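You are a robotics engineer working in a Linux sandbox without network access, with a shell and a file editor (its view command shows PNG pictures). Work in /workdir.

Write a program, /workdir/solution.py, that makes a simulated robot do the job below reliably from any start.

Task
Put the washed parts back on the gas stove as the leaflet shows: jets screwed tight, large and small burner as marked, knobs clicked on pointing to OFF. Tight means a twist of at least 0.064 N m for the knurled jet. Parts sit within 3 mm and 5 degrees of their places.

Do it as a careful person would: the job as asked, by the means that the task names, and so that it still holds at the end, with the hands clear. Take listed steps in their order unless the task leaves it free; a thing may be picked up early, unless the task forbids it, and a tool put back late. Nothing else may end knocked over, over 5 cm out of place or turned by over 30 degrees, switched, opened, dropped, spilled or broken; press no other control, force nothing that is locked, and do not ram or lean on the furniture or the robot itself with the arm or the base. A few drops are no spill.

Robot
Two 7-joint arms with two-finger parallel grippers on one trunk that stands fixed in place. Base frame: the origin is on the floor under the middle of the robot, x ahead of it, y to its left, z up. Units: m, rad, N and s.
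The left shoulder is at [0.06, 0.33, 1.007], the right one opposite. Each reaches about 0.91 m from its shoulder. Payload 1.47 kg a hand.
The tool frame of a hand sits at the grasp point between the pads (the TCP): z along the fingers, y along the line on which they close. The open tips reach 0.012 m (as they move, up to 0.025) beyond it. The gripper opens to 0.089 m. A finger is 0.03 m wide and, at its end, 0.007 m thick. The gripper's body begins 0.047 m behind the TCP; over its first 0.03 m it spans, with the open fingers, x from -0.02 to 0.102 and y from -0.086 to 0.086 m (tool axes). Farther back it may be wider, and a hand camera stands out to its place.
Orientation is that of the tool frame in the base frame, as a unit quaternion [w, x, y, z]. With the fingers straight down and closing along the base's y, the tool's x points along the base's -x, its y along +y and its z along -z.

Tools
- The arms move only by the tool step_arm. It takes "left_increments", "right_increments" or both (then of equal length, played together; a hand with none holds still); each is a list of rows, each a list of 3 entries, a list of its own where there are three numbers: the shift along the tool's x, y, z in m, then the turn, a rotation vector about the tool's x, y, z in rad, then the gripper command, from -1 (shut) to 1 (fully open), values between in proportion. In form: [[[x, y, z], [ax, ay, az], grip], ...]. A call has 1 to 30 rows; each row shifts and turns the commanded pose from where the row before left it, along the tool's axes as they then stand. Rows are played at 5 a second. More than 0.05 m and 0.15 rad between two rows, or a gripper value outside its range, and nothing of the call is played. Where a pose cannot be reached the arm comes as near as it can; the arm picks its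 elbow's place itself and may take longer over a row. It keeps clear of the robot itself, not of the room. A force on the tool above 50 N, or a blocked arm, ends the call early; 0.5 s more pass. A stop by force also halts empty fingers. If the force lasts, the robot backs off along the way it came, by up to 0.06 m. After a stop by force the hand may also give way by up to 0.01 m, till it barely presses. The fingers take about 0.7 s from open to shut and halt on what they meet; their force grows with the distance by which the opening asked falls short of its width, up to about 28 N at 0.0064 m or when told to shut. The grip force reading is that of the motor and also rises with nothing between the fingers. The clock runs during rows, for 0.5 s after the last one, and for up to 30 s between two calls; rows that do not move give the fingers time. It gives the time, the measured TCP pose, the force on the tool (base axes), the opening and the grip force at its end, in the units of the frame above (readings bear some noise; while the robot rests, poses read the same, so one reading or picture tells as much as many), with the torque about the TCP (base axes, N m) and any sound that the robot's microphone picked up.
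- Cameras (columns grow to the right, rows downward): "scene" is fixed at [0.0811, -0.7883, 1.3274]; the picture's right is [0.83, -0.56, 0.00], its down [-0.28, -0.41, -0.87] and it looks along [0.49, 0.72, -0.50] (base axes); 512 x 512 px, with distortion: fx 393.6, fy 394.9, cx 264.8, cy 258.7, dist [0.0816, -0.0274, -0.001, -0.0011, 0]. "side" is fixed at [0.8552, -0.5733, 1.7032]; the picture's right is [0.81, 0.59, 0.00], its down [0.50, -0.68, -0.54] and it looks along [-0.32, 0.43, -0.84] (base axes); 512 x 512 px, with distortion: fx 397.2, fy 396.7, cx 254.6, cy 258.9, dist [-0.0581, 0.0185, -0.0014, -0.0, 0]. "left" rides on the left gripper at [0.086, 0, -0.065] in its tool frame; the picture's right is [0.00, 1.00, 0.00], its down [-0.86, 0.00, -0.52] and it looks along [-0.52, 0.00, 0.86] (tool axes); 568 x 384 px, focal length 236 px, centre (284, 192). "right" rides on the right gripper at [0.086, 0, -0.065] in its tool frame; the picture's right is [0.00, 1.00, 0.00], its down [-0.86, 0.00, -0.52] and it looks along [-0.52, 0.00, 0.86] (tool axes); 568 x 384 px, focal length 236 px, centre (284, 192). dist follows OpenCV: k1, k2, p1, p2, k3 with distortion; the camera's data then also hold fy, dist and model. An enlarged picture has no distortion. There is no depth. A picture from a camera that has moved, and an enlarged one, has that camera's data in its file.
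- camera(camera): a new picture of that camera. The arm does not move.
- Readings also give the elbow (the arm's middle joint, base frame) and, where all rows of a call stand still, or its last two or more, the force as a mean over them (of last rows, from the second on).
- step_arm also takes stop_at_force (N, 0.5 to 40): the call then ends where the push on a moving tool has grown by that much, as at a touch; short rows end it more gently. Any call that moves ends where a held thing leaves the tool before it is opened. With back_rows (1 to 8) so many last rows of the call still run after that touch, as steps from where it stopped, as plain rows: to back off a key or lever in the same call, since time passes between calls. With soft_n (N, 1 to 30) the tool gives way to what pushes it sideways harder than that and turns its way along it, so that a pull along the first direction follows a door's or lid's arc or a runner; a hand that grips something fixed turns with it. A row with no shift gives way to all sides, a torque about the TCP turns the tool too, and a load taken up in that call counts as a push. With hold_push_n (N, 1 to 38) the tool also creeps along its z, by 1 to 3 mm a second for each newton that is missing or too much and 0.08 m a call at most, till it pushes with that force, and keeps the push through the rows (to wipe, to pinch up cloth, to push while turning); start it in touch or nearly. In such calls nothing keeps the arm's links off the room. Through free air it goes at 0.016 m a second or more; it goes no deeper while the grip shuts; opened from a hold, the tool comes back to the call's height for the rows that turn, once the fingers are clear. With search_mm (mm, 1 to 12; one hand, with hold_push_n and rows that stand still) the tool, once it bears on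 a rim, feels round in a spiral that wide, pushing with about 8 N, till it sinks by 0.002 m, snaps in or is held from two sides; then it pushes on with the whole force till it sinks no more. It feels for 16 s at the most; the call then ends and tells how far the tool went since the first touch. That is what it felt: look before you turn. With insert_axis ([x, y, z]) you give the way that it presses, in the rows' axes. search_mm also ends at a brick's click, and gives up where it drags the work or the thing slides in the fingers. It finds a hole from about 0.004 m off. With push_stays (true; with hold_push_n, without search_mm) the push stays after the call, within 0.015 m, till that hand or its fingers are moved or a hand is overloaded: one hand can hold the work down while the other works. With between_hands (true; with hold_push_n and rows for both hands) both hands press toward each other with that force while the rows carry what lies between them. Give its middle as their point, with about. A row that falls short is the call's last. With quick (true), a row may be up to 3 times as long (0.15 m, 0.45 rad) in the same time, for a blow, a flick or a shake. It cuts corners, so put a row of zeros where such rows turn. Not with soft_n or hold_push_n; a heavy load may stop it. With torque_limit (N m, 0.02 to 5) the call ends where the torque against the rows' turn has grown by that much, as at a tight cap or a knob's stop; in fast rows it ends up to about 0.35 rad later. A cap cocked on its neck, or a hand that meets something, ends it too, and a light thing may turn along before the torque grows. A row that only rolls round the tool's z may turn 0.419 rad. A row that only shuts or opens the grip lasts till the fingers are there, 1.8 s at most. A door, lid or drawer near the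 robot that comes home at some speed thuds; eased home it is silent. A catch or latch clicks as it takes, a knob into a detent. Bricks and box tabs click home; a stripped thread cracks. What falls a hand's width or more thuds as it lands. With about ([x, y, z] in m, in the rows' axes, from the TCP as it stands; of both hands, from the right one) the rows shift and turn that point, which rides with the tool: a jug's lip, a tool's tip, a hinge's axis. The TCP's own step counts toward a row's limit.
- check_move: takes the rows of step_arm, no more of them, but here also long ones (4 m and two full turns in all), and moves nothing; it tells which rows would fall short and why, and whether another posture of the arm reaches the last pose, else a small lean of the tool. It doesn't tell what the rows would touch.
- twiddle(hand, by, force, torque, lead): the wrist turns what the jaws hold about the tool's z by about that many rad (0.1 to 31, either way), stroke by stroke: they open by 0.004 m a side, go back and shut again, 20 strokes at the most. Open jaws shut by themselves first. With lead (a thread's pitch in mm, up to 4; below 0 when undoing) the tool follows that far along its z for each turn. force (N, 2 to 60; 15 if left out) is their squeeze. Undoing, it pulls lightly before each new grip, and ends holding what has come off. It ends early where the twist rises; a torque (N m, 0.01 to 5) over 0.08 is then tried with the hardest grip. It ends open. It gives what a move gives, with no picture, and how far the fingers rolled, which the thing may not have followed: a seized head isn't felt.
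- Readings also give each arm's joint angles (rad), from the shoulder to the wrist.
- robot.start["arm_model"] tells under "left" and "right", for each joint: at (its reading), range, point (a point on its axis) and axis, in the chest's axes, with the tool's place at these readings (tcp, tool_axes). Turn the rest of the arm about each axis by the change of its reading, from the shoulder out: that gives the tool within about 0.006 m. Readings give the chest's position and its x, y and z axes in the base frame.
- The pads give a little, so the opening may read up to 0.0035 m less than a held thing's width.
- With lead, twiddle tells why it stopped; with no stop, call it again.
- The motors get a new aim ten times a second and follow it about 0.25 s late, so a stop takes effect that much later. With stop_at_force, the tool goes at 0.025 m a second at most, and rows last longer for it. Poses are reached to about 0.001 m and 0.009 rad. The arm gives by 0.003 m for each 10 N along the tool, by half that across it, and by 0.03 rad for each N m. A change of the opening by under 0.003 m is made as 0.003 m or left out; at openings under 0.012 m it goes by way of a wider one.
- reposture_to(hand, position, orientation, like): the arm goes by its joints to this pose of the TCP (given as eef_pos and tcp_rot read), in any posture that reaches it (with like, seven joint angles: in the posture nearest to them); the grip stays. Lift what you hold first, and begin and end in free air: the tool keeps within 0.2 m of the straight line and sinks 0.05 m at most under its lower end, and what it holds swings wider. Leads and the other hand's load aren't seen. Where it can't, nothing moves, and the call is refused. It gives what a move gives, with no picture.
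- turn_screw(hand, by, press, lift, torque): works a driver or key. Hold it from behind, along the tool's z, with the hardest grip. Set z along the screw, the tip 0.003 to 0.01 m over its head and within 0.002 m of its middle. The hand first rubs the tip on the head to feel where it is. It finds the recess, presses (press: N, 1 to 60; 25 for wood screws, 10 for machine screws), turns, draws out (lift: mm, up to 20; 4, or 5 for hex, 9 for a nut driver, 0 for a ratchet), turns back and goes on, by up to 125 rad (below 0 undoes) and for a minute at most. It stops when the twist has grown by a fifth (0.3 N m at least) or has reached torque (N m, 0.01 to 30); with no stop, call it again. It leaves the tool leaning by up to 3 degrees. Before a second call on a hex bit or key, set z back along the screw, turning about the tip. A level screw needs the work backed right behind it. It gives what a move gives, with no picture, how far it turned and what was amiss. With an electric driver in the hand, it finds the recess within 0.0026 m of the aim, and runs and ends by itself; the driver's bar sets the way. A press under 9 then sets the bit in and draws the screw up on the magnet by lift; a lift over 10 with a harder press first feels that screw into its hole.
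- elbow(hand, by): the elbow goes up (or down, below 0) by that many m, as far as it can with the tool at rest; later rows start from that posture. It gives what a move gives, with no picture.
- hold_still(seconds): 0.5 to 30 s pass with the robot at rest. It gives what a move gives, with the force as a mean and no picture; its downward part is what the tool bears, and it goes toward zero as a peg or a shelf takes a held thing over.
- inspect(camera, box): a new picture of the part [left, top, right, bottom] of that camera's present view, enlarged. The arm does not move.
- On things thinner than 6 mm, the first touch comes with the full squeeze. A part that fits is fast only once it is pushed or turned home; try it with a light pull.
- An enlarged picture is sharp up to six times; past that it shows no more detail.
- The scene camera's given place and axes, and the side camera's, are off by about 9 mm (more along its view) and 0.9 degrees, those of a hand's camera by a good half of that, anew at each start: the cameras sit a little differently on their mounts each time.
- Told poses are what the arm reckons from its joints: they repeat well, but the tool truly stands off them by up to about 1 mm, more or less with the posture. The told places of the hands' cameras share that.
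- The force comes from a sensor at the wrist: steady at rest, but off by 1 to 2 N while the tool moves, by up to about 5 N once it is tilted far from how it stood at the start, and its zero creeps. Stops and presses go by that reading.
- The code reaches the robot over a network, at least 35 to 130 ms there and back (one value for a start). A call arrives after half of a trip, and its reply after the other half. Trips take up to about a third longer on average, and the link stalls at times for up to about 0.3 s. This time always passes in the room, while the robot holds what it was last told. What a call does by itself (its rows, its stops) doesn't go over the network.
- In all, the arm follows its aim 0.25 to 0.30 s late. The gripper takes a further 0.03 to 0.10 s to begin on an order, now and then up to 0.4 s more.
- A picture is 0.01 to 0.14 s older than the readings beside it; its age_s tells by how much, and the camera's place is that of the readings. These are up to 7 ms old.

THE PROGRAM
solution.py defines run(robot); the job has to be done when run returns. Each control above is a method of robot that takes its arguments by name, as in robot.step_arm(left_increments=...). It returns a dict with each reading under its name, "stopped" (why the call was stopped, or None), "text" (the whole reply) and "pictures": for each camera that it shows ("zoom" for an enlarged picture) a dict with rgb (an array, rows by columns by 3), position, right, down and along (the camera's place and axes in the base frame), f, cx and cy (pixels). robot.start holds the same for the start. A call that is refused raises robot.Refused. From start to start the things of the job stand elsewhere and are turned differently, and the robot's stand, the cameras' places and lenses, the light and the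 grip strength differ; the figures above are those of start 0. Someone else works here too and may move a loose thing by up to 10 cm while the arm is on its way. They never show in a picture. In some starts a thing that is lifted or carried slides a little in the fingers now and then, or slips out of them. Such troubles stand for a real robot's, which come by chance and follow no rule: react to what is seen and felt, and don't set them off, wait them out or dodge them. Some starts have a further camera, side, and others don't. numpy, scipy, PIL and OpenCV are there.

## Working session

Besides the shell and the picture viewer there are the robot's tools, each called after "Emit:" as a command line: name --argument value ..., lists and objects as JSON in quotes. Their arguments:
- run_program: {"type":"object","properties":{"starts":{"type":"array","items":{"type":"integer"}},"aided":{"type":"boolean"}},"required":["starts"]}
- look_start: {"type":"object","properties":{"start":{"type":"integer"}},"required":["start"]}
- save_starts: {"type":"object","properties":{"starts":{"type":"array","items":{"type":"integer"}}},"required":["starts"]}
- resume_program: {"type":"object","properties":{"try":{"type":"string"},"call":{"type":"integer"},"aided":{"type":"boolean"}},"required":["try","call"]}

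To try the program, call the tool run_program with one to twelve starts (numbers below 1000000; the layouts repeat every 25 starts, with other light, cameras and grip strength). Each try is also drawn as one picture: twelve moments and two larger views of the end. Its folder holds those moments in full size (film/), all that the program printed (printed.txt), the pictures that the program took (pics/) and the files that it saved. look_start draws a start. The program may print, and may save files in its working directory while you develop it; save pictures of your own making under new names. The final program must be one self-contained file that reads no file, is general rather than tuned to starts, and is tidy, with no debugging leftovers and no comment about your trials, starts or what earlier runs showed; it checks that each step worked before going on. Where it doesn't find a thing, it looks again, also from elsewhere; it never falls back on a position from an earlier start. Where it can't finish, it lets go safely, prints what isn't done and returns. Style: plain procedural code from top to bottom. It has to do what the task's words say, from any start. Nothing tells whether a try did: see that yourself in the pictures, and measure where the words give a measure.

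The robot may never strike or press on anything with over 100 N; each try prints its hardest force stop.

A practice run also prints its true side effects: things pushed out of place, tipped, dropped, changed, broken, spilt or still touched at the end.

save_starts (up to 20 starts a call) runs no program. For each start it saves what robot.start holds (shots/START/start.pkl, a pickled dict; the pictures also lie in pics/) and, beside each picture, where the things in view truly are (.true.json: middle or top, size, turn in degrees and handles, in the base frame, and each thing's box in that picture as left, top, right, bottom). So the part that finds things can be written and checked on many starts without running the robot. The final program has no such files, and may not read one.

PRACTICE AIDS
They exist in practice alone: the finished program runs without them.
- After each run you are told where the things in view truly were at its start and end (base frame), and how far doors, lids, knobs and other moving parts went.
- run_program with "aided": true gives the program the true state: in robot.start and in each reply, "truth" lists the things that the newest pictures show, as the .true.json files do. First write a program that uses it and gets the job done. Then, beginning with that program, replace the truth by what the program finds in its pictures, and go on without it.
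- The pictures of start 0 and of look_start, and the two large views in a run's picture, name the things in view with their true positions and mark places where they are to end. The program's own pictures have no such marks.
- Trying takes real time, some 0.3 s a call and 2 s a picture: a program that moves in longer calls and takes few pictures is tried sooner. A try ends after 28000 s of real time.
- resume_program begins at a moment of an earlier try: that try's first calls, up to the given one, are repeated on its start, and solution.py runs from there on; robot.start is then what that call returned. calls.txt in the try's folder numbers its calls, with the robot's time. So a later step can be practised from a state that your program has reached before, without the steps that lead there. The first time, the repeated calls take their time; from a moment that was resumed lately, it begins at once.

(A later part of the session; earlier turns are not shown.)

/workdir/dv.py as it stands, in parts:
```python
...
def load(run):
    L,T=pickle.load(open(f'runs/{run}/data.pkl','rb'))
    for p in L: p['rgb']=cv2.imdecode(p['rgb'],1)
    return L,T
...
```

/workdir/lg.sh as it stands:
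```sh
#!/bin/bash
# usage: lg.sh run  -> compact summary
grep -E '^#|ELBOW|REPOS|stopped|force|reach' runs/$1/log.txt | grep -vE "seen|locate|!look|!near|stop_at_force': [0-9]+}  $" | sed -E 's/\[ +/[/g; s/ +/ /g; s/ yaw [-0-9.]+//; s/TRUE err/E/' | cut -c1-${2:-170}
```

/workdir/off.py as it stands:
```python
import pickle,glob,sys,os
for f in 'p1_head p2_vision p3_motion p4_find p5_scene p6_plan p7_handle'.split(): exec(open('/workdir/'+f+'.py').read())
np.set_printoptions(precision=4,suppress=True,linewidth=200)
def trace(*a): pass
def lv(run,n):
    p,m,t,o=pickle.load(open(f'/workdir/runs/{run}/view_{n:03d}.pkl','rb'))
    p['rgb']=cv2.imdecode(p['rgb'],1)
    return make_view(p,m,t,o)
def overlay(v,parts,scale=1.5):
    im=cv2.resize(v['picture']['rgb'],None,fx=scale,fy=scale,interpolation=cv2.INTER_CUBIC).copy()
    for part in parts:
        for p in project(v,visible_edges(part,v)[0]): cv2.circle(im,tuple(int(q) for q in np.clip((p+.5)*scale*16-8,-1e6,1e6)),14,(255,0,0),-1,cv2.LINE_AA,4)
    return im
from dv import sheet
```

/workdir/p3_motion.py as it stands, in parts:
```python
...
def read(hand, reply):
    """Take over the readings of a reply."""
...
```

```bash
cd /workdir && ./lg.sh 019_start11 200 | grep -v "twist" | head -40; grep -n "strokes" -A92 runs/019_start11/log.txt | sed -E 's/\[ +/[/g; s/ +/ /g; s/ q .*//' | cut -c1-160 | awk '(NR<12) || (NR>45 && NR<68)'
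```

```text
# r stove 0 [0.6462 -0.0519 0.808 ] 0.525 0.5265 [0.7018 0.7572]
# r mount [-3.6903 0.3632 -4.9574] [0.0733 0.0667 -0.0861] [0.52 -0.0017 0.8159 0.5197 -0.0936 0.8159] [0.06 0.09 0.4 0.34 0.2 0.21 0.16 0.13 0.25 0.24 0.18 0.22 0.23 0.11]
 46.2 r n0 at [0.4201 -0.4501 1.06 ] h0 t0 err [0. 0. 0.] F [-0.3 0.1 0.1] T [0.01 -0.05 0.01] w 88.8 q [21 -23 -32 121 -12 80 -7] e-0.07 est 0.427 [0 78 19] REPOSTURE 
# l mount [-2.1097 -1.6675 3.118 ] [-0.1979 0.0296 0.024 ] [0.5194 -0.0021 0.8167 0.5192 -0.0941 0.8168] [0.03 0.08 0.11 0.12 0.11 0.18 0.22 0.21 0.05 0.11 0.02 0.04 0.06 0.1 ]
# l labels 0.055137504 -0.13801794
 100.1 l n0 at [0.4203 0.4504 1.0602] h0 t0 err [0.3 0.4 0.2] F [0.1 -0.3 0. ] T [0.04 0.03 0. ] w 88.8 q [20 -23 -32 121 -12 80 -7] e0.07 est 0.427 [0 78 -18] ELBOW left hand out of reach, approached
# r plan cost 0.0 gap 8 pick h60 t-0 end h30 t0 -> jet[[0.6459 0.0417 0.8196] l0.0 y-0 s-1.00] 1.9988 2
 115.5 r n0 at [0.3534 -0.4073 1.018 ] h-0 t31 err [-1.1 0.2 -0.2] F [-0.2 0.4 -0.1] T [-0.04 -0.03 -0.01] w 88.8 q [-15 -63 -5 165 6 48 -21] e-0.05 est 0.218 [17 50 20] ELBOW right hand out of reach,
# r plan cost 0.0 gap 8 pick h45 t0 end h30 t0 -> jet[[0.6459 0.0417 0.8196] l0.0 y-0 s-1.00] 1.996 2
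# r !hover jet[[0.4084 0.1057 0.7501] l0.0 y0 s0.49] ov66 E [0.4 -0.3 -0.1] tilt 0
# r !hold jet[[0.4092 0.1065 0.7725] l0.2 y45 s0.56] moved [0.4683 0.4713 -0.6121] [0.0627 -0.0282 -0. ] ov67 E [0.1 0.5 0.3] tilt 0
# r !mate post[[0.6463 0.0442 0.8083] l0.0 y-0 s0.74] [0.4235 2.5465 -0. ] ov68
# r !hold jet[[0.6465 0.0434 0.834 ] l0.2 y30 s0.54] moved [0.0257 0.2067 0.3676] [0.0347 -0.0657 -0.0001] ov69 E [0.5 -0.7 0.7] tilt 0
 157.3 r n7 at [0.6446 0.0443 0.8522] h30 t-0 err [0.7 -0.5 3.6] F [-0.2 0. 0. ] T [0.03 -0.06 0.01] w 14.8 q [23 56 19 53 -17 73 10] e-0.03 est 0.625 [0 72 -3] {'stop_at_force': 5} stopped in row 5 (
# r !down jet[[0.646 0.0444 0.8203] l0.2 y30 s-1.00] [-0.3085 0.1078 0.6388] True E [0. -0.7 1. ] tilt 0
# r !placed jet[[0.645 0.0438 0.8187] l0.0 y-1 s0.38] [-0.8656 2.0748 -0.905 ] 0.3793 True ov71 E [-1. -1.2 -0.5] tilt 0
# r strokes 60 0.7717 [0. 0. 0.0317] 0.0 0.3378 0.0007
# r tight False [0.01 0.01 0.03 -0.01 -0.01 -0. -0.01 0.01 0.02 -0. 0.04 0.03 0. 0.02 -0. 0. 0.05]
# r TROUBLE the jet does not get tight
 408.0 r n0 at [0.4204 -0.4498 1.0595] h0 t0 err [0. 0. 0.] F [-0.3 -0.1 0. ] T [0.02 -0.04 0.01] w 88.8 q [20 -23 -32 121 -12 80 -7] e-0.07 est 0.426 [0 78 18] REPOSTURE 
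# l TROUBLE no way was found to take hold of the jet
# l !placed jet[[0.6448 0.0437 0.8169] l0.0 y-0 s0.49] [-1.0646 2.0244 -2.7127] 0.4933 True ov135 E [-0.2 -1.3 0.7] tilt 0
# l strokes 60 0.7717 [0. 0. 0.0317] 0.0 0.16 0.0
# l tight True [0.09 0.08 0.1 0.06 0.05 0.08 0.08 0.05 0.08 0.08 0.08 0.11]
# l plan cost 0.0 gap 8 pick h-90 t1 end h-90 t90 -> jet[[0.5212 0.1259 0.8155] l90.0 y-90 s-1.00] 7.7797 4
# l TROUBLE no way was found to take hold of the jet
# r plan cost 0.4 gap 8 pick h91 t-1 end h90 t90 -> jet[[0.52 -0.2216 0.8155] l90.0 y90 s-1.00] 7.8667 4
# r TROUBLE no way was found to take hold of the jet
# l TROUBLE no way was found to take hold of the jet
# r plan cost 0.4 gap 8 pick h90 t-1 end h90 t90 -> jet[[0.52 -0.2216 0.8155] l90.0 y90 s-1.00] 7.8493 4
 786.3 r n0 at [0.3551 -0.4082 1.0181] h0 t31 err [0.6 -0.7 -0.1] F [0.1 0.1 -0.3] T [0.01 -0.01 0. ] w 88.8 q [-10 -63 -10 164 0 48 -17] e-0.07 est 0.220 [17 50 21] ELBOW right hand out of reach, app
# r TROUBLE no way was found to take hold of the jet
# l TROUBLE no way was found to take hold of the jet
# r plan cost 0.5 gap 8 pick h91 t-1 end h90 t90 -> jet[[0.52 -0.2216 0.8155] l90.0 y90 s-1.00] 7.8881 4
# r TROUBLE no way was found to take hold of the jet
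# l TROUBLE no way was found to take hold of the jet
# r plan cost 0.4 gap 8 pick h90 t-1 end h90 t90 -> jet[[0.52 -0.2216 0.8155] l90.0 y90 s-1.00] 7.8619 4
# r TROUBLE no way was found to take hold of the jet
# r STOPPED the jet could not be put in its place
99:# r strokes 60 0.7717 [0. 0. 0.0317] 0.0 0.3378 0.0007
100- 172.2 r n14 at [0.6447 0.043 0.8726] h92 t-0 err [0.3 -0.7 -0.4] F [0. -0.1 0.1] T [0.02 0. 0.01] w 26.4
101- 173.6 r n4 at [0.6447 0.0445 0.8723] h92 t-0 err [0.7 0. -0.7] F [0.2 0.3 0.1] T [-0.02 0.02 0.02] w 26.4
102- 175.5 r n6 at [0.644 0.0431 0.856 ] h92 t-0 err [0.3 -0.6 -1.1] F [0. -0.2 -0.1] T [0.05 -0.01 0.01] w 26.4
103- 177.5 r n7 at [0.6442 0.0434 0.8497] h92 t-0 err [0.5 -0.3 -1.4] F [0.1 0. -0.1] T [0.02 0.01 0.02] w 26.4
104- 178.8 r n2 at [0.6461 0.0427 0.8505] h92 t-0 err [2.4 -1. -0.6] F [4.2 1.3 -0.1] T [0.02 -0.12 0. ] w 14.8
105- 183.0 r n18 at [0.6441 0.0463 0.8504] h-28 t0 err [-0.7 1.6 -1.1] F [-1.4 2.7 0.1] T [0.07 0.07 0.02] w 14.8
106- 184.2 r n2 at [0.6451 0.0442 0.8514] h-28 t0 err [0.3 -0.5 -0.1] F [0. 0.1 -0.2] T [0.01 0.01 0.01] w 26.8
107-# r twist 0.0108 [-1.4 2.6 0.3]
108- 188.5 r n18 at [0.6439 0.0434 0.8515] h92 t0 err [0.1 -0.7 -0.3] F [-0.2 -0.1 -0.4] T [0.04 -0.05 0.02] w 26.8
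109- 189.7 r n2 at [0.6459 0.0432 0.8515] h92 t0 err [2.1 -0.9 -0.3] F [4.3 1.9 0. ] T [0.04 -0.14 -0.01] w 14.8
144- 266.9 r n2 at [0.6457 0.0448 0.8512] h92 t-0 err [1.9 0.7 -0.6] F [4.1 1.3 0. ] T [0.05 -0.08 0. ] w 14.8
145- 271.2 r n18 at [0.6444 0.046 0.851 ] h-27 t0 err [-0.4 1.3 -0.5] F [-1.4 0.4 0. ] T [0.06 0.02 0.02] w 14.8
146- 272.4 r n2 at [0.6447 0.0457 0.851 ] h-27 t0 err [-0.1 1. -0.5] F [-0.2 -0.1 0.1] T [0.03 -0.03 0. ] w 26.8
147-# r twist 0.0222 [-1.2 0.5 -0.1]
148- 276.6 r n18 at [0.6435 0.0447 0.8513] h92 t-0 err [-0.3 0.6 -0.5] F [0. -0.2 0.1] T [0.06 -0.01 0.01] w 26.8
149- 277.9 r n2 at [0.6454 0.0449 0.8513] h92 t-0 err [1.6 0.8 -0.5] F [4.3 1.5 -0.1] T [0.07 -0.11 0.01] w 14.8
150- 282.1 r n18 at [0.6439 0.0463 0.8513] h-28 t0 err [-0.9 1.6 -0.2] F [-0.6 0.4 0.3] T [0.05 -0.06 0.02] w 14.8
151- 283.4 r n2 at [0.6447 0.0455 0.8511] h-28 t0 err [-0.1 0.8 -0.4] F [-0.5 -0.2 0.1] T [0.07 -0.09 0.02] w 26.8
152-# r twist -0.0 [-0.1 0.6 0.2]
153- 287.6 r n18 at [0.6431 0.045 0.8506] h92 t-0 err [-0.7 0.9 -1.2] F [-0.3 -0.1 0.2] T [0.04 -0.05 0.01] w 26.8
154- 289.1 r n2 at [0.6455 0.0445 0.8511] h92 t-0 err [1.7 0.4 -0.7] F [4.5 2. -0.1] T [0.02 -0.15 0.01] w 14.8
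155- 293.3 r n18 at [0.6439 0.0463 0.851 ] h-27 t0 err [-0.9 1.6 -0.5] F [0. -0.4 0. ] T [0.06 -0.02 0.04] w 14.8
156- 294.6 r n2 at [0.6447 0.0458 0.851 ] h-28 t0 err [-0.1 1.1 -0.5] F [-0.3 -0.4 0. ] T [0.08 -0.06 0. ] w 26.8
157-# r twist 0.0394 [0.3 0. 0. ]
158- 298.8 r n18 at [0.6431 0.045 0.8513] h92 t-0 err [-0.7 0.9 -0.5] F [-0.1 0.2 0. ] T [0. -0.02 0.01] w 26.8
159- 300.0 r n2 at [0.6456 0.045 0.8515] h92 t-0 err [1.8 0.9 -0.3] F [3.4 0.7 0.1] T [0.1 -0.25 -0.03] w 14.8
160- 304.3 r n18 at [0.6439 0.0461 0.8512] h-27 t-0 err [-0.9 1.4 -0.3] F [-0.5 0.4 0.3] T [0.04 -0.04 0.04] w 14.8
161- 305.5 r n2 at [0.6441 0.0459 0.8512] h-27 t-0 err [-0.7 1.2 -0.3] F [-0.2 0.2 0.1] T [0. -0.03 0.01] w 26.8
162-# r twist 0.0305 [-0.3 0.2 0.2]
163- 309.8 r n18 at [0.6429 0.0451 0.8506] h92 t0 err [-0.9 1. -1.2] F [-0.3 -0.2 -0.2] T [0.05 -0.05 0.01] w 26.8
164- 311.2 r n2 at [0.6456 0.0446 0.8514] h92 t0 err [1.8 0.5 -0.4] F [5.2 2.1 -0.1] T [0.02 -0.11 0. ] w 14.8
165- 315.4 r n18 at [0.644 0.0461 0.851 ] h-27 t-0 err [-0.8 1.4 -0.5] F [-0.4 -0.6 -0.1] T [0.07 -0.08 0.01] w 14.8
```

```bash
cd /workdir && grep -E '^#' runs/019_start11/log.txt | sed -E 's/\[ +/[/g; s/ +/ /g' | grep -n -A6 "STOP\|l90.0" | cut -c1-170 | head -24; grep -E 'seen jet' runs/019_start11/log.txt | cut -c1-120 | head; echo; ./lg.sh 019_start1 190 | grep -v -E "twist|REPOS|ELBOW" | cut -c1-190 | head -120
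```

```text
127:# l plan cost 0.0 gap 8 pick h-90 t1 end h-90 t90 -> jet[[0.5212 0.1259 0.8155] l90.0 y-90 s-1.00] 7.7797 4
128-# l !look jet[[0.3685 -0.2171 0.7466] l172.8 y-0 s0.53] ov136 TRUE err [-1.4 1.8 -11.1] tilt 180 yaw -101.0
129-# locate jet[[0.3685 -0.2171 0.7466] l172.8 y-0 s0.53] jet[[0.3685 -0.2172 0.7437] l180.0 y-0 s0.47]
130-# l TROUBLE no way was found to take hold of the jet
131-# l seen support[[0.4858 0.2394 0.746 ] l1.2 y2 s0.32]
132-# l seen dish[[0.482 0.2428 0.7513] l0.3 y-0 s0.82]
133-# l seen large ring[[0.5874 0.3823 0.7508] l0.0 y0 s0.67]
--
152:# r plan cost 0.4 gap 8 pick h91 t-1 end h90 t90 -> jet[[0.52 -0.2216 0.8155] l90.0 y90 s-1.00] 7.8667 4
153-# r !look jet[[0.3703 -0.2246 0.7459] l172.9 y-0 s0.52] ov166 TRUE err [0.5 -3.6 -11.7] tilt 180 yaw -101.0
154-# locate jet[[0.3704 -0.2245 0.7464] l173.0 y0 s0.52] jet[[0.3705 -0.225 0.742 ] l180.0 y0 s0.46]
155-# r TROUBLE no way was found to take hold of the jet
156-# r seen support[[0.4557 -0.3359 0.7487] l1.6 y18 s0.34]
157-# r seen dish[[0.4544 -0.3372 0.7507] l0.2 y-0 s0.87]
158-# r seen large ring[[0.5973 -0.5019 0.7478] l4.1 y0 s0.06]
--
203:# r plan cost 0.4 gap 8 pick h90 t-1 end h90 t90 -> jet[[0.52 -0.2216 0.8155] l90.0 y90 s-1.00] 7.8493 4
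204-# r !look jet[[0.3705 -0.2238 0.7473] l173.1 y0 s0.53] ov228 TRUE err [0.5 -2.7 -10.4] tilt 180 yaw -101.0
205-# locate jet[[0.3705 -0.2238 0.7472] l173.1 y0 s0.53] jet[[0.3704 -0.2246 0.7421] l180.0 y0 s0.45]
206-# r TROUBLE no way was found to take hold of the jet
207-# r seen support[[0.456 -0.3356 0.7482] l1.9 y47 s0.36]
208-# r seen dish[[0.4546 -0.3368 0.7503] l0.2 y-0 s0.87]
209-# r seen large base[[0.5935 -0.497 0.7429] l5.9 y0 s0.20]
--
# l seen jet[[0.4091 0.1047 0.7494] l1.4 y-0 s0.55]
# r seen jet[[ 0.3703 -0.2192  0.7656] l178.6 y0 s0.52]
# r seen jet[[ 0.3694 -0.2084  0.7344] l172.4 y-0 s0.45]
# r seen jet[[ 0.3702 -0.2188  0.7656] l178.9 y0 s0.53]
# r seen jet[[ 0.3701 -0.219   0.7665] l178.5 y0 s0.51]
# r seen jet[[ 0.3703 -0.2189  0.7658] l179.0 y1 s0.51]
# r seen jet[[ 0.369  -0.2089  0.735 ] l171.7 y-1 s0.43]
# r seen jet[[ 0.3701 -0.2188  0.7662] l178.8 y0 s0.53]
# r seen jet[[ 0.3691 -0.2079  0.7333] l172.3 y-0 s0.47]
# r seen jet[[ 0.3702 -0.2192  0.7642] l179.0 y1 s0.52]

# r stove 0 [0.7443 -0.0674 0.808 ] 0.4976 0.5366 [0.7697 0.8363]
# r mount [-3.9876 -2.5463 -1.9905] [0.0958 -0.2391 0.23 ] [0.6225 -0.0205 0.8145 0.6232 -0.1124 0.8142] [0.09 0.03 0.03 0.09 0.08 0.14 0.06 0.13 0.36 0.21 0.21 0.14 0.24 0.16]
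# l mount [0.3992 1.6229 2.6464] [-0.273 -0.0522 0.0987] [0.6211 -0.0219 0.8166 0.6213 -0.1138 0.8163] [0.03 0.03 0.16 0.21 0.12 0.26 0.08 0.17 0.25 0.17 0.17 0.17 0.16 0.03]
# l labels 0.04271212 -0.15554447
# r plan cost 0.7 gap 8 pick h-0 t28 end h30 t20 -> jet[[0.7476 0.0235 0.8187] l0.0 y0 s-1.00] 3.1845 2
# r TROUBLE the jet is not where it was
# l plan cost 0.1 gap 8 pick h0 t10 end h-30 t10 -> jet[[0.7476 0.0235 0.8187] l0.0 y0 s-1.00] 2.7883 2
# l plan cost 0.1 gap 8 pick h0 t10 end h-30 t10 -> jet[[0.7476 0.0235 0.8187] l0.0 y0 s-1.00] 2.7763 2
# l !hover jet[[0.5599 0.0272 0.7506] l0.0 y-0 s0.47] ov95 E [-1.1 0.2 0.3] tilt 0
# l !hold jet[[0.5592 0.0267 0.7721] l0.1 y-1 s0.46] moved [-1.2017 0.0304 0.5286] [-0.0489 -0.1472 -0.0086] ov96 E [-1.8 -0.3 -0.2] tilt 1
# l !mate post[[0.7469 0.0246 0.8074] l0.0 y0 s0.61] [-0.6982 1.0812 0. ] ov97
# l !hold jet[[0.747 0.025 0.8338] l0.3 y-30 s0.50] moved [-0.2761 -0.2117 0.093 ] [-0.0315 -0.1253 -0.0055] ov98 E [-0.9 1. -0.4] tilt 1
# l !down jet[[0.7464 0.0248 0.8193] l0.3 y-30 s-1.00] [-0.4346 0.251 0.6168] True E [-1.6 0.7 0.1] tilt 0
# l !placed jet[[0.747 0.0244 0.8199] l0.0 y0 s0.47] [-0.5972 0.8759 1.1804] 0.4697 True ov100 E [-1. 0.4 0.6] tilt 0
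# l strokes 60 1.277 [-0.0025 0. 0.0334] 30.0 0.5243 -0.0002
 338.4 l n18 at [0.7476 0.0211 0.8623] h18 t30 err [1.1 -6.1 10.9] F [-0.2 0.4 0.7] T [-0.04 0.05 -0.04] w 0.0 q [34 51 -8 67 -23 44 62] e-0.00 est 0.599 [31 45 65] stopped in row 4 (left ha
# l TROUBLE the left arm was stopped on its way
# r strokes 45 1.277 [-0.0025 0. 0.0334] 30.0 0.3468 0.0
 498.5 r n14 at [0.7386 0.0235 0.8615] h-18 t30 err [-6.2 -1.6 8.2] F [-0.9 1.1 1.5] T [-0.08 0.13 -0.05] w 0.0 q [57 63 -46 61 21 47 45] e0.07 est 0.613 [-31 49 -68] stopped in row 13 (righ
# r TROUBLE the right arm was stopped on its way
# l strokes 60 1.277 [-0.0025 0. 0.0334] 30.0 0.5243 -0.0002
 637.9 l n18 at [0.7457 0.0203 0.8624] h14 t30 err [-0.5 -7.2 10.9] F [0.2 -0.2 0.4] T [0.02 0.04 -0.01] w 0.0 q [14 52 25 69 -54 49 71] e0.06 est 0.590 [31 41 62] stopped in row 5 (left han
# l TROUBLE the left arm was stopped on its way
# r strokes 45 1.277 [-0.0025 0. 0.0334] 30.0 0.3468 0.0
 806.5 r n14 at [0.7366 0.0247 0.8605] h-18 t30 err [-8.2 0. 7.8] F [-0.7 0.8 1.2] T [-0.05 0.12 -0.04] w 0.0 q [56 62 -44 62 18 46 46] e0.07 est 0.612 [-31 49 -68] stopped in row 13 (right 
# r TROUBLE the right arm was stopped on its way
# l strokes 60 1.277 [-0.0025 0. 0.0334] 30.0 0.5243 -0.0002
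 953.8 l n2 at [0.7472 0.021 0.8621] h36 t30 err [2.4 -2.3 9.6] F [-0.3 -0.1 1.8] T [-0.01 0.03 -0.02] w 0.0 q [25 60 15 50 -45 65 84] e0.03 est 0.628 [32 61 80] stopped in row 2 (left hand)
# l tight True [0.1 0.11 0.12 0.09 0.09 0.08 0.06 0.07 0.03 0.06 0.04 0.1 0.08 0.1 ]
# r plan cost 0.5 gap 8 pick h-15 t10 end h15 t10 -> jet[[0.7485 -0.1565 0.8187] l0.0 y0 s-1.00] 2.8557 2
# r plan cost 1.9 gap 8 pick h-0 t30 end h45 t30 -> jet[[0.7485 -0.1565 0.8187] l0.0 y0 s-1.00] 4.8967 2
# r !hover jet[[0.4935 -0.0746 0.7371] l0.0 y-0 s0.43] ov201 E [0.5 1.4 -3.2] tilt 0
# r TROUBLE there is no room to take the jet
# r plan cost 0.4 gap 8 pick h-15 t10 end h15 t10 -> jet[[0.7485 -0.1565 0.8187] l0.0 y0 s-1.00] 2.8414 2
# r plan cost 1.9 gap 8 pick h-0 t30 end h45 t30 -> jet[[0.7485 -0.1565 0.8187] l0.0 y0 s-1.00] 4.894 2
# r !hover jet[[0.494 -0.0748 0.7389] l0.0 y-0 s0.48] ov228 E [1. 1.2 -1.4] tilt 0
# r !hold jet[[0.494 -0.0738 0.7604] l0.2 y-0 s0.48] moved [-0.8232 -0.4735 0.1928] [-0.0024 -0.0681 -0.0014] ov229 E [0.9 1.1 -1.9] tilt 0
# r !mate post[[0.7492 -0.1581 0.8074] l0.0 y0 s0.84] [0.7803 -1.6262 -0.0001] ov230
# r !hold jet[[0.7497 -0.1587 0.8343] l0.2 y45 s0.47] moved [-0.0662 0.776 -0.2083] [-0.0166 0.0088 -0.0096] ov231 E [1.7 1.3 -1.9] tilt 0
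 1146.5 r n7 at [0.7471 -0.1599 0.8539] h45 t30 err [0.3 -0.3 3.6] F [-0.4 -0.1 -0.7] T [-0.04 -0.11 -0.04] w 14.9 q [-8 41 24 91 6 26 -43] e-0.04 est 0.537 [34 30 59] {'stop_at_force': 5} s
# r !down jet[[0.7488 -0.1587 0.8183] l0.2 y45 s-1.00] [-0.395 -0.5455 -0.378 ] True E [1.8 1.3 -0.9] tilt 0
# r !placed jet[[0.7492 -0.1587 0.8172] l0.0 y0 s0.44] [0.7566 -2.155 -1.4704] 0.4445 True ov233 E [2.2 1.3 -2. ] tilt 0
# r strokes 60 0.9728 [0.0013 0. 0.0322] 10.0 0.312 0.0003
# r tight True [0.01 0.02 0.03 0.03 0.03 0.03 -0. 0.02 0.05 0.11 0.1 0.06]
# l plan cost 0.0 gap 8 pick h-0 t-0 end h45 t0 -> dish[[0.7476 0.0235 0.8074] l0.0 y0 s-1.00] 1.9595 2
# l plan cost 0.0 gap 8 pick h-0 t-0 end h45 t0 -> dish[[0.7476 0.0235 0.8074] l0.0 y0 s-1.00] 1.7592 2
# l !hover dish[[0.5828 0.222 0.7506] l0.0 y0 s0.59] ov235 E [-0.2 -0. 1.1] tilt 0
# l !hold dish[[0.5827 0.2262 0.7817] l10.6 y-0 s0.54] moved [-0.0712 -2.9009 11.4286] [10.5579 -0.1639 0.015 ] ov236 E [-0.3 0. 1.1] tilt 10
# l !mate post[[0.7446 0.0234 0.8074] l0.0 y0 s0.36] [-2.9793 -0.1061 0. ] ov237
# l !hold dish[[0.7451 0.0236 0.8457] l0.2 y31 s0.52] moved [0.3917 -0.3826 0.6372] [0.2767 0.2054 0.0007] ov238 E [-0.9 0.6 0.2] tilt 0
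 1357.7 l n7 at [0.71 0.0821 0.8385] h31 t-0 err [0.4 -0.2 3.2] F [0.7 0. 0.9] T [0. 0.15 -0.01] w 4.3 q [29 48 -15 72 22 55 38] e-0.03 est 0.589 [-9 53 45] {'stop_at_force': 5} stopped in r
# l !down dish[[0.7445 0.0231 0.808 ] l0.1 y31 s-1.00] [-0.0051 -0.1686 0.5402] True E [-0.5 0.1 -0.5] tilt 0
# l !placed dish[[0.7447 0.0234 0.8085] l0.0 y0 s0.57] [-2.9155 -0.0728 1.1214] 0.5651 False ov240 E [-0.3 0.4 1. ] tilt 0
# l plan cost 0.4 gap 8 pick h45 t-0 end h45 t0 -> dish[[0.7476 0.0235 0.8074] l0.0 y0 s-1.00] 2.1386 2
# l plan cost 0.4 gap 8 pick h45 t-0 end h45 t0 -> dish[[0.7476 0.0235 0.8074] l0.0 y0 s-1.00] 2.142 2
# l !hover dish[[0.7447 0.023 0.8085] l0.0 y-1 s0.59] ov242 E [-0.3 0. 1. ] tilt 0
# l !hold dish[[0.7404 0.0239 0.8656] l10.2 y44 s0.49] moved [-1.3872 -2.4074 11.4937] [10.0273 -1.252 0.1323] ov243 E [-0.6 -0.8 0. ] tilt 10
# l !mate post[[0.7447 0.0234 0.8074] l0.0 y0 s0.34] [-2.829 -0.1244 0. ] ov244
# l !hold dish[[0.7449 0.0235 0.8457] l0.6 y30 s0.52] moved [0.263 -0.5247 0.1593] [0.5891 0.01 0.0014] ov245 E [-0. 0.4 0.2] tilt 1
 1399.9 l n7 at [0.711 0.082 0.8383] h31 t1 err [0.4 -1.1 2.7] F [0.6 0. 0.9] T [0.01 0.11 0. ] w 4.3 q [29 47 -15 73 21 54 39] e-0.03 est 0.588 [-7 52 46] {'stop_at_force': 5} stopped in ro
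# l !down dish[[0.7451 0.0228 0.8076] l0.5 y30 s-1.00] [0.3876 -0.4714 0.0993] True E [0.1 0.8 -0.9] tilt 0
# l !placed dish[[0.7447 0.0228 0.8085] l0.0 y-0 s0.56] [-2.8191 -0.6862 1.0841] 0.5626 False ov247 E [-0.3 0.8 1. ] tilt 0
# l plan cost 0.4 gap 8 pick h45 t-0 end h45 t0 -> dish[[0.7476 0.0235 0.8074] l0.0 y0 s-1.00] 2.1432 2
# l plan cost 0.4 gap 8 pick h45 t-0 end h45 t0 -> dish[[0.7476 0.0235 0.8074] l0.0 y0 s-1.00] 2.1392 2
# l !hover dish[[0.7446 0.0229 0.8085] l0.0 y-0 s0.58] ov249 E [-0.4 0.9 1. ] tilt 0
# l !hold dish[[0.7419 0.0248 0.8654] l10.0 y45 s0.51] moved [-0.1293 -2.7343 11.2707] [9.9376 -1.0896 0.1179] ov250 E [-0.3 0.1 -0.2] tilt 10
# l !mate post[[0.7446 0.0234 0.8074] l0.0 y0 s0.36] [-2.9499 -0.0551 0. ] ov251
# l !hold dish[[0.7443 0.0238 0.8452] l0.6 y30 s0.50] moved [0.3379 -0.3438 0.4646] [0.6022 0.0737 0.0049] ov252 E [-0.6 -0.3 -0.3] tilt 1
# l !down dish[[0.7444 0.023 0.8074] l0.5 y30 s-1.00] [-0.0738 -0.2432 -0.135 ] True E [-0.6 -0. -1.1] tilt 0
# l !placed dish[[0.7444 0.0235 0.8086] l0.0 y0 s0.55] [-3.2054 0.0079 1.2307] 0.547 False ov254 E [-0.6 0.5 1.1] tilt 0
# l plan cost 0.4 gap 8 pick h45 t0 end h45 t0 -> dish[[0.7476 0.0235 0.8074] l0.0 y0 s-1.00] 2.1348 2
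# l plan cost 0.4 gap 8 pick h45 t-0 end h45 t0 -> dish[[0.7476 0.0235 0.8074] l0.0 y0 s-1.00] 2.1347 2
# l !hover dish[[0.7442 0.0232 0.8085] l0.0 y0 s0.57] ov256 E [-0.8 0.2 1. ] tilt 0
# l !hold dish[[0.7413 0.0264 0.8655] l10.0 y45 s0.50] moved [0.1341 -2.9877 11.3981] [9.9736 -0.3176 0.0436] ov257 E [-0.9 -0.4 -0.1] tilt 10
# l !mate post[[0.7449 0.0234 0.8074] l0.0 y0 s0.34] [-2.6659 -0.1094 0. ] ov258
# l !hold dish[[0.7441 0.023 0.8458] l0.6 y30 s0.52] moved [-0.2671 -0.1842 -0.406 ] [0.5385 -0.0675 0.0009] ov259 E [-0.9 -0. 0.3] tilt 1
# l !down dish[[0.7458 0.0233 0.8079] l0.4 y30 s-1.00] [0.7875 -0.0397 0.2826] True E [-0.2 0.3 0.4] tilt 0
# l !placed dish[[0.7458 0.0233 0.8085] l0.0 y0 s0.57] [-1.7968 -0.1711 1.1298] 0.5734 True ov261 E [-0.2 0.3 1. ] tilt 0
# r plan cost 0.0 gap 8 pick h-15 t-1 end h-30 t0 -> dish[[0.7485 -0.1565 0.8074] l0.0 y0 s-1.00] 1.6165 2
# r plan cost 0.0 gap 8 pick h-15 t-0 end h-30 t0 -> dish[[0.7485 -0.1565 0.8074] l0.0 y0 s-1.00] 1.4165 2
# r !hover dish[[0.5852 -0.3566 0.748 ] l1.4 y-0 s0.61] ov263 E [1.3 1.4 -1.6] tilt 0
# r !hold dish[[0.5836 -0.3599 0.7806] l8.9 y-15 s0.56] moved [-0.1687 1.6234 9.3251] [-9.5325 0.7806 0.0609] ov264 E [2. 1.1 -1. ] tilt 9
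# r !mate post[[0.7467 -0.159 0.8074] l0.0 y0 s0.37] [-1.7609 -2.4485 -0. ] ov265
# r !hold dish[[0.746 -0.1597 0.843 ] l0.2 y-15 s0.52] moved [0.1047 0.3503 0.4843] [-0.207 0.0603 -0.0002] ov266 E [1. 1.3 -1.5] tilt 1
 1542.3 r n7 at [0.73 -0.2252 0.8359] h-15 t-1 err [-1. 0.1 1. ] F [0.1 0.4 -0.5] T [-0.04 0.07 0.04] w 4.3 q [-4 48 15 70 -2 60 22] e-0.03 est 0.594 [11 60 -16] {'stop_at_force': 5} stopped
# r !down dish[[0.7468 -0.1584 0.8063] l0.1 y-15 s-1.00] [0.0624 0.4721 -1.2707] True E [0.8 1.6 -2.2] tilt 1
# r !placed dish[[0.7465 -0.1574 0.8065] l1.3 y0 s0.53] [-1.9509 -0.871 -0.8981] 0.5348 True ov268 E [0.6 2.5 -1. ] tilt 0
# r plan cost 0.0 gap 8 pick h-15 t20 end h30 t20 -> large base[[0.7476 0.0235 0.8104] l0.0 y0 s-1.00] 1.3888 2
# r plan cost 0.0 gap 8 pick h-15 t20 end h30 t20 -> large base[[0.7476 0.0235 0.8104] l0.0 y0 s-1.00] 1.3866 2
# r !hover large base[[0.7965 -0.4966 0.7483] l0.0 y-0 s0.52] ov270 E [2.5 1.4 -1.7] tilt 0
# r !hold large base[[0.797 -0.4956 0.7777] l0.8 y-15 s0.61] moved [-0.1679 -0.7416 -0.1516] [0.2525 -0.9591 0.0918] ov271 E [2.1 1.2 -1.3] tilt 0
# r !mate post[[0.7465 0.0255 0.8074] l0.0 y0 s0.43] [-1.114 2.0464 -0. ] ov272
# r !hold large base[[0.7473 0.0254 0.8463] l0.2 y30 s0.65] moved [-0.016 1.0381 0.115 ] [-0.1633 -0.0838 -0.0631] ov273 E [1.3 1.5 -1.7] tilt 1
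# r !down large base[[0.7464 0.0247 0.8096] l0.2 y30 s-1.00] [-0.0806 -0.8198 -0.8412] True E [1.4 1.8 -1.4] tilt 1
# r !placed large base[[0.7464 0.0254 0.8099] l0.0 y0 s0.55] [-1.1298 1.8603 -0.5625] 0.5476 True ov275 E [1.4 2.4 -1.1] tilt 0
# l plan cost 0.7 gap 8 pick h75 t40 end h-15 t40 -> small base[[0.7485 -0.1565 0.8104] l0.0 y0 s-1.00] 2.6219 2
# l plan cost 0.6 gap 8 pick h75 t40 end h-15 t40 -> small base[[0.7485 -0.1565 0.8104] l0.0 y0 s-1.00] 2.4145 2
# l !hover small base[[0.7664 0.3837 0.7505] l0.0 y0 s0.60] ov277 E [-0.6 -0.3 0.5] tilt 0
# l !hold small base[[0.7658 0.3838 0.7776] l0.1 y75 s0.63] moved [0.1158 -0.5427 -0.2279] [0.1914 0.1916 0.1606] ov278 E [-0.2 -0.2 0.6] tilt 0
# l !mate post[[0.7443 -0.1603 0.8074] l0.0 y0 s0.55] [-4.1244 -3.7822 0. ] ov279
# l !hold small base[[0.7443 -0.1611 0.8447] l0.1 y-15 s0.65] moved [-0.4554 0.2953 -0.2055] [0.0274 -0.0116 0.0228] ov280 E [-0.7 -0.1 0.7] tilt 0
 1662.3 l n7 at [0.7351 -0.1587 0.8517] h-15 t40 err [0.8 -1.4 5. ] F [0.8 -0.2 1.5] T [0.01 0.1 0.01] w 43.5 q [37 64 1 52 -32 30 46] e0.02 est 0.626 [31 29 44] {'stop_at_force': 5} stopped
# l !down small base[[0.7446 -0.1611 0.8115] l0.2 y-15 s-1.00] [0.2441 -0.7594 1.0486] True E [-0.4 -0.1 0.5] tilt 0
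# l !placed small base[[0.7445 -0.1611 0.8112] l0.0 y0 s0.56] [-4.0066 -4.5463 0.7491] 0.556 False ov282 E [-0.5 -0.1 0.2] tilt 0
# r plan cost 0.0 gap 8 pick h15 t10 end h15 t10 -> small base[[0.7485 -0.1565 0.8104] l0.0 y0 s-1.00] 1.403 2
# r plan cost 0.0 gap 8 pick h15 t10 end h15 t10 -> small base[[0.7485 -0.1565 0.8104] l0.0 y0 s-1.00] 1.203 2
# r !hover small base[[0.7466 -0.1595 0.8089] l0.0 y0 s0.49] ov284 E [1.6 1.5 -2.1] tilt 0
# r !hold small base[[0.7469 -0.1597 0.8596] l0.6 y15 s0.55] moved [0.1855 0.0921 -0.094 ] [0.4707 -0.2303 0.0828] ov285 E [2. 1.2 -1.4] tilt 0
# r !mate post[[0.7463 -0.1589 0.8074] l0.0 y0 s0.44] [-2.1135 -2.3555 -0. ] ov286
# r !hold small base[[0.7457 -0.1583 0.8441] l0.2 y15 s0.50] moved [-0.0576 -0.5085 -0.1686] [0.0297 0.0155 0.0055] ov287 E [1.7 1.7 -1.9] tilt 1
# r !down small base[[0.746 -0.1596 0.8094] l0.2 y15 s-1.00] [-0.3345 -0.7481 -0.978 ] True E [1. 1.4 -1.6] tilt 0
# r !placed small base[[0.7461 -0.1591 0.8093] l0.0 y-0 s0.56] [-2.3444 -2.6396 -1.0957] 0.5568 False ov289 E [1.1 1.9 -1.7] tilt 0
# r plan cost 0.0 gap 8 pick h15 t10 end h15 t10 -> small base[[0.7485 -0.1565 0.8104] l0.0 y0 s-1.00] 1.203 2
# r plan cost 0.0 gap 8 pick h15 t10 end h15 t10 -> small base[[0.7485 -0.1565 0.8104] l0.0 y0 s-1.00] 1.203 2
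# r !hover small base[[0.746 -0.1592 0.8091] l0.0 y-0 s0.52] ov291 E [1. 1.8 -1.9] tilt 0
# r !hold small base[[0.7464 -0.1585 0.8589] l0.6 y15 s0.55] moved [0.1778 0.0375 0.123 ] [0.5545 -0.3289 0.0977] ov292 E [1.5 1.4 -2.1] tilt 0
# r !mate post[[0.7464 -0.1586 0.8074] l0.0 y0 s0.45] [-2.0582 -2.1213 -0. ] ov293
# r !hold small base[[0.7463 -0.1583 0.8451] l0.2 y15 s0.50] moved [0.3721 -0.0632 -0.3955] [0.0345 -0.0129 0.0061] ov294 E [1.3 1.6 -1.9] tilt 0
# r !down small base[[0.7472 -0.1594 0.8098] l0.3 y15 s-1.00] [0.7416 -0.802 -0.6271] True E [2.2 1.5 -1.2] tilt 0
# r !placed small base[[0.7461 -0.1592 0.8088] l0.0 y0 s0.50] [-2.4077 -2.6452 -1.5835] 0.5035 False ov296 E [1.1 1.8 -2.2] tilt 0
```

```bash
cd /workdir && ./lg.sh 019_start1 190 | grep -v -E "twist|REPOS|ELBOW" | cut -c1-150 | tail -n +121 | grep -E "placed|TROUBLE|plan|hover" | grep -v "small base" | head -50;  grep -E 'seen (support|small ring)' runs/019_start1/log.txt | sed -E 's/\[ +/[/g; s/ +/ /g' | cut -c1-120 | sort | uniq -c | sort -k6 | head -50
```

```text
# l plan cost 0.3 gap 8 pick h-45 t17 end h-30 t17 -> large ring[[0.7464 0.0254 0.8404] l0.0 y0 s-1.00] 3.5543 2
# l plan cost 0.3 gap 8 pick h-45 t17 end h-30 t17 -> large ring[[0.7464 0.0254 0.8404] l0.0 y0 s-1.00] 3.3565 2
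# l !hover large ring[[0.6584 0.3631 0.7506] l0.0 y-0 s0.58] ov319 E [-0.6 0.1 1.1] tilt 0
# l !placed large ring[[0.7454 0.0241 0.8414] l0.0 y0 s0.54] [-1.0454 -1.2536 1.0364] 0.5417 True ov324 E [-0.6 0.1 0.9] tilt 0
# r !placed small ring[[0.745 -0.1585 0.8259] l8.4 y-1 s0.33] [-1.9898 -0.4177 -14.4983] 0.0998 False ov334 E [25.7 342.9 76.4] tilt 0
# l TROUBLE the small ring was not found
# r plan cost 0.0 gap 8 pick h-14 t10 end h15 t10 -> small ring[[0.747 -0.1581 0.8404] l0.0 y0 s-1.00] 2.5155 2
# r plan cost 0.0 gap 8 pick h-16 t10 end h15 t10 -> small ring[[0.747 -0.1581 0.8404] l0.0 y0 s-1.00] 2.6349 2
# r !hover small ring[[0.722 -0.4999 0.7482] l0.0 y-1 s0.65] ov370 E [2. 1.1 -1.3] tilt 0
# r !placed small ring[[0.7474 -0.158 0.8389] l0.0 y0 s0.55] [0.4365 0.081 -1.5418] 0.5525 True ov375 E [1.4 2. -1.6] tilt 0
# r plan cost 0.3 gap 8 pick h30 t13 end h30 t17 -> large cap[[0.7454 0.0241 0.8457] l0.0 y0 s-1.00] 2.4933 2
# r plan cost 0.5 gap 8 pick h44 t24 end h30 t24 -> large cap[[0.7454 0.0241 0.8457] l0.0 y0 s-1.00] 2.7434 2
# r !hover large cap[[0.6079 -0.4866 0.7478] l0.0 y-1 s0.66] ov377 E [1.9 0.4 -2.4] tilt 0
# r !placed large cap[[0.747 0.0248 0.8437] l0.0 y0 s0.54] [1.6122 0.6713 -1.9935] 0.5447 True ov382 E [1. 1.8 -2.4] tilt 0
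# r plan cost 0.4 gap 8 pick h60 t33 end h45 t30 -> small cap[[0.7474 -0.158 0.8457] l0.0 y0 s-1.00] 2.4398 2
# l plan cost 0.0 gap 8 pick h0 t-0 end h-30 t0 -> small cap[[0.6374 0.0529 0.8074] l0.0 y0 s-1.00] 2.829 3
# l !hover small cap[[0.5283 0.3555 0.7501] l1.1 y-0 s0.51] ov385 E [-0.8 -0.5 -0.1] tilt 0
# r plan cost 0.0 gap 8 pick h15 t10 end h15 t10 -> small cap[[0.7474 -0.158 0.8457] l0.0 y0 s-1.00] 1.6262 2
# r plan cost 0.1 gap 8 pick h0 t10 end h15 t10 -> small cap[[0.7474 -0.158 0.8457] l0.0 y0 s-1.00] 1.7745 2
# r !hover small cap[[0.6405 0.0546 0.8054] l0.0 y0 s0.63] ov389 E [0.5 1.6 -2.7] tilt 0
# r !placed small cap[[0.7472 -0.1576 0.8435] l0.0 y0 s0.56] [-0.202 0.4144 -2.2333] 0.5584 True ov394 E [1.2 1.4 -2.7] tilt 0
# l !placed support[[0.748 0.0223 0.8069] l8.0 y61 s0.18] [2.2476 -1.0007 0.463 ] 0.1793 False ov404 E [-137.8 -237.3 59.6] tilt 5
# r plan cost 0.2 gap 8 pick h-45 t19 end h45 t20 -> support[[0.7458 0.0233 0.8064] l0.0 y45 s-1.00] 1.5288 2
# r plan cost 0.2 gap 8 pick h-45 t20 end h45 t20 -> support[[0.7458 0.0233 0.8064] l0.0 y45 s-1.00] 1.535 2
# r !hover support[[0.7657 -0.3608 0.7474] l0.0 y45 s0.55] ov424 E [1.7 2.2 -2.6] tilt 0
# r !placed support[[0.7458 0.026 0.8052] l0.0 y45 s0.56] [0.0083 2.6351 -1.1647] 0.5577 True ov429 E [0.8 2. -2.8] tilt 0
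# r !placed support[[0.7451 -0.1583 0.8016] l3.6 y8 s0.19] [-1.4518 -0.9259 -4.8334] 0.1938 False ov439 E [-1.5 -183.6 -6.5] tilt 0
# l TROUBLE the support was not found
# r !placed support[[0.7456 -0.1595 0.8041] l6.3 y38 s0.19] [-0.9461 -2.0839 -2.273 ] 0.1941 False ov469 E [-1.1 -186.5 -4.1] tilt 0
# l TROUBLE the support was not found
# r !placed support[[0.7454 -0.1593 0.8041] l5.9 y18 s0.20] [-1.0923 -1.9064 -2.3443] 0.2034 False ov499 E [-1.9 -185.6 -4.1] tilt 0
# l TROUBLE the support was not found
# r !placed support[[0.7449 -0.1586 0.8018] l3.9 y25 s0.20] [-1.6431 -1.1773 -4.6599] 0.1967 False ov529 E [-1.9 -183.8 -6.3] tilt 0
# l TROUBLE the support was not found
# r !placed support[[0.7452 -0.159 0.8041] l5.9 y22 s0.22] [-1.2829 -1.6057 -2.3379] 0.2152 False ov559 E [-2.8 -184.3 -4.1] tilt 0
# l TROUBLE the support was not found
# r !placed support[[0.7452 -0.1584 0.8015] l3.5 y-4 s0.20] [-1.3494 -1.07 -4.9231] 0.1986 False ov589 E [-1.3 -183.8 -6.6] tilt 0
# l TROUBLE the support was not found
# r !placed support[[0.7468 -0.1556 0.8032] l10.2 y73 s0.18] [0.339 1.7408 -3.2052] 0.1817 False ov619 E [2.9 -174.1 -5.3] tilt 0
# l TROUBLE the support was not found
# r !placed support[[0.7452 -0.159 0.8039] l5.5 y13 s0.20] [-1.2664 -1.5841 -2.5556] 0.2014 False ov649 E [-2.1 -184.8 -4.3] tilt 0
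# l TROUBLE the support was not found
      1 # r seen support[[0.5863 -0.3543 0.747 ] l1.4 y82 s0.34]
      1 # r seen support[[0.5871 -0.3545 0.7466] l2.6 y9 s0.32]
      1 # r seen support[[0.5862 -0.3545 0.7474] l0.8 y82 s0.33]
      1 # r seen support[[0.587 -0.3561 0.7463] l1.2 y80 s0.33]
      1 # r seen support[[0.7658 -0.3592 0.7474] l0.5 y45 s0.64]
      1 # r seen support[[0.5879 -0.3593 0.7468] l2.1 y4 s0.24]
      1 # r seen support[[0.7657 -0.3593 0.7475] l0.6 y45 s0.64]
      1 # r seen support[[0.7655 -0.3594 0.7474] l0.6 y45 s0.65]
      1 # r seen support[[0.7653 -0.3597 0.7476] l0.5 y45 s0.66]
      1 # r seen support[[0.7646 -0.3601 0.7491] l0.4 y45 s0.65]
      1 # r seen support[[0.7644 -0.3605 0.749 ] l0.4 y45 s0.65]
      1 # r seen support[[0.5878 -0.3614 0.7435] l3.0 y85 s0.23]
      1 # r seen support[[0.7647 -0.3614 0.7486] l0.4 y45 s0.64]
      1 # r seen support[[0.7648 -0.3614 0.7486] l0.4 y45 s0.65]
      1 # r seen support[[0.5881 -0.3616 0.7427] l3.5 y46 s0.22]
      1 # l seen support[[0.5854 0.2186 0.7468] l3.6 y-3 s0.31]
      1 # l seen support[[0.5856 0.219 0.7473] l3.7 y86 s0.30]
      1 # l seen support[[0.5849 0.2202 0.749 ] l2.3 y-7 s0.31]
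      1 # l seen support[[0.5845 0.2241 0.7484] l1.7 y-0 s0.21]
      1 # l seen support[[0.5839 0.2242 0.7491] l1.4 y51 s0.21]
      1 # l seen support[[0.5841 0.2243 0.749 ] l1.5 y76 s0.22]
      1 # l seen support[[0.5845 0.2262 0.7486] l2.9 y31 s0.22]
      1 # r seen small ring[[0.7214 -0.4974 0.7479] l0.3 y0 s0.20]
      1 # r seen small ring[[0.7217 -0.4994 0.7486] l0.1 y1 s0.67]
      1 # r seen small ring[[0.7219 -0.4991 0.7486] l0.1 y1 s0.64]
      1 # r seen small ring[[0.7219 -0.4993 0.7473] l0.2 y-0 s0.20]
      1 # r seen small ring[[0.722 -0.498 0.7488] l0.0 y2 s0.61]
      1 # r seen small ring[[0.722 -0.4992 0.7487] l0.1 y-0 s0.65]
      1 # r seen small ring[[0.7221 -0.4992 0.7486] l0.0 y1 s0.66]
```

View /workdir/runs/019_start1/film.png

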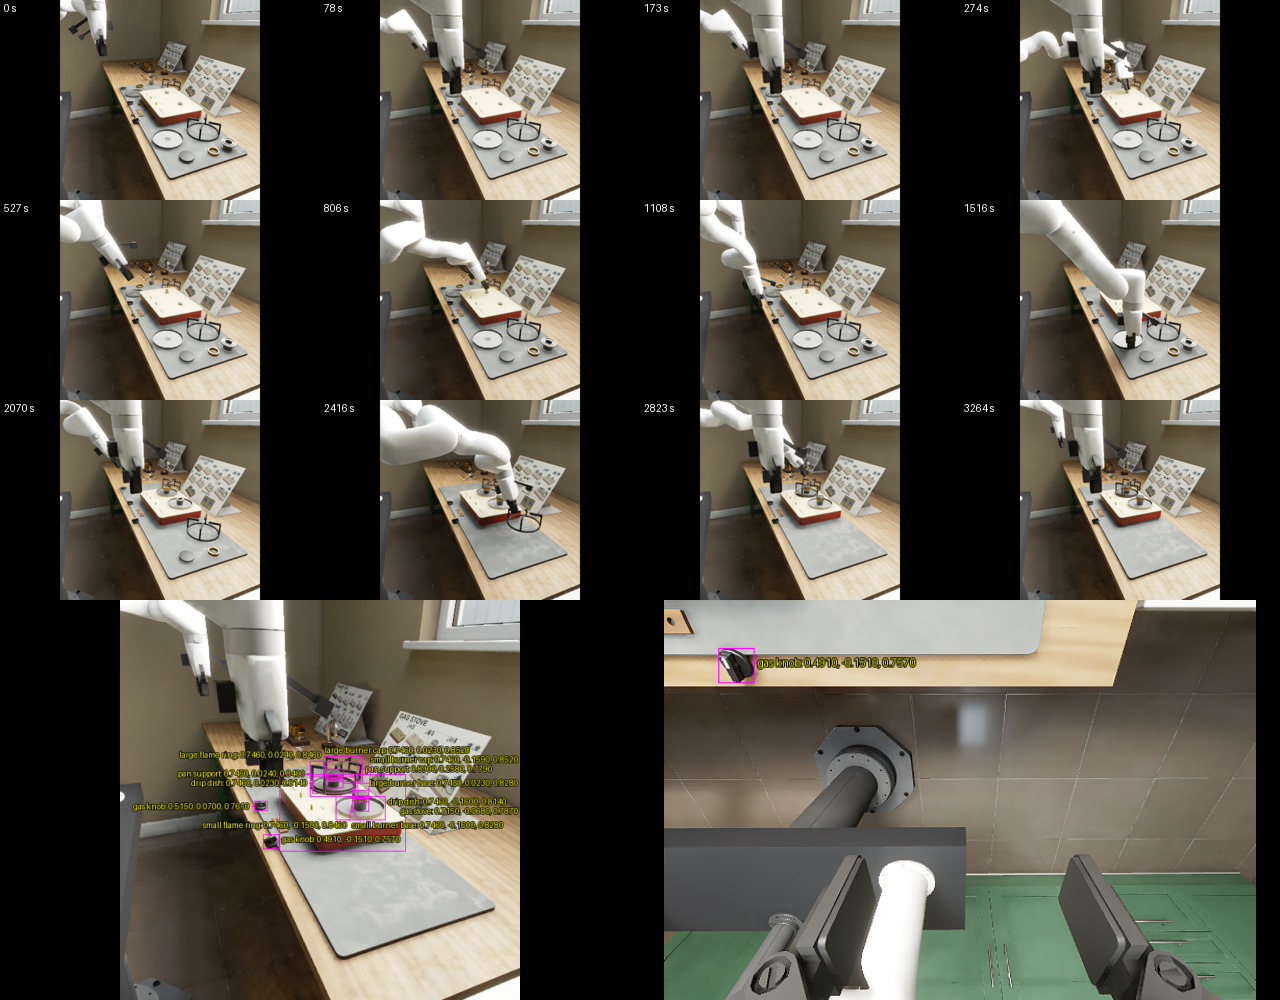

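```bash
cd /workdir && cat dv.py | head -30; cat > /tmp/a.py <<'EOF'
exec(open('/workdir/off.py').read())
run='019_start1'
ims=[]
for n in range(30,668):
    p,m,t,o=pickle.load(open(f'/workdir/runs/{run}/view_{n:03d}.pkl','rb'))
    if p['f']<700 and abs(p['along'][2]+1)<0.01 and (n<66 or 429<n<470):
        print(n,np.round(p['position'],3),round(p['f']))
EOF
python /tmp/a.py
```

```text
import pickle,cv2,numpy as np
def load(run):
    L,T=pickle.load(open(f'runs/{run}/data.pkl','rb'))
    for p in L: p['rgb']=cv2.imdecode(p['rgb'],1)
    return L,T
def sheet(ims,cols,scale=1.0,out='pics/m.png'):
    ims=[cv2.resize(i,None,fx=scale,fy=scale,interpolation=cv2.INTER_AREA if scale<1 else cv2.INTER_CUBIC) for i in ims]
    h=max(i.shape[0] for i in ims);w=max(i.shape[1] for i in ims)
    M=np.zeros((h*((len(ims)+cols-1)//cols),w*cols,3),np.uint8)
    for k,i in enumerate(ims): M[k//cols*h:k//cols*h+i.shape[0],k%cols*w:k%cols*w+i.shape[1]]=i
    cv2.imwrite(out,M[...,::-1])
34 [0.497 0.293 1.117] 467
35 [0.497 0.293 1.117] 650
40 [0.657 0.293 1.118] 467
43 [0.658 0.054 1.117] 467
44 [0.498 0.052 1.117] 467
49 [ 0.5   -0.188  1.117] 474
50 [ 0.5   -0.188  1.117] 612
52 [ 0.66  -0.188  1.117] 474
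53 [ 0.66  -0.188  1.116] 604
55 [ 0.66  -0.428  1.116] 474
59 [ 0.5   -0.428  1.116] 474
61 [ 0.499 -0.428  1.116] 472
62 [ 0.5   -0.428  1.116] 656
430 [ 0.501 -0.428  1.116] 474
431 [ 0.661 -0.426  1.116] 472
432 [ 0.66  -0.186  1.117] 474
433 [ 0.5   -0.188  1.117] 474
434 [0.498 0.052 1.117] 467
435 [0.658 0.055 1.116] 464
436 [0.658 0.294 1.117] 467
437 [0.498 0.293 1.117] 467
440 [ 0.423 -0.548  1.067] 474
441 [ 0.583 -0.547  1.066] 474
442 [ 0.733 -0.546  1.066] 474
443 [ 0.731 -0.306  1.067] 474
444 [ 0.581 -0.307  1.066] 474
445 [ 0.422 -0.308  1.067] 474
446 [ 0.42  -0.108  1.067] 474
447 [ 0.581 -0.108  1.066] 472
448 [ 0.73  -0.107  1.066] 472
449 [ 0.728 -0.026  1.066] 465
450 [ 0.578 -0.026  1.066] 465
451 [ 0.418 -0.028  1.067] 465
452 [0.417 0.171 1.067] 467
453 [0.578 0.173 1.067] 467
454 [0.728 0.173 1.068] 467
455 [0.727 0.414 1.068] 468
456 [0.577 0.412 1.067] 467
457 [0.417 0.411 1.067] 467
458 [0.497 0.292 1.117] 467
459 [0.657 0.293 1.117] 467
460 [0.658 0.053 1.117] 467
461 [0.498 0.053 1.117] 467
464 [ 0.501 -0.188  1.116] 474
465 [ 0.661 -0.186  1.117] 474
466 [ 0.662 -0.426  1.117] 475
467 [ 0.502 -0.427  1.117] 474
```

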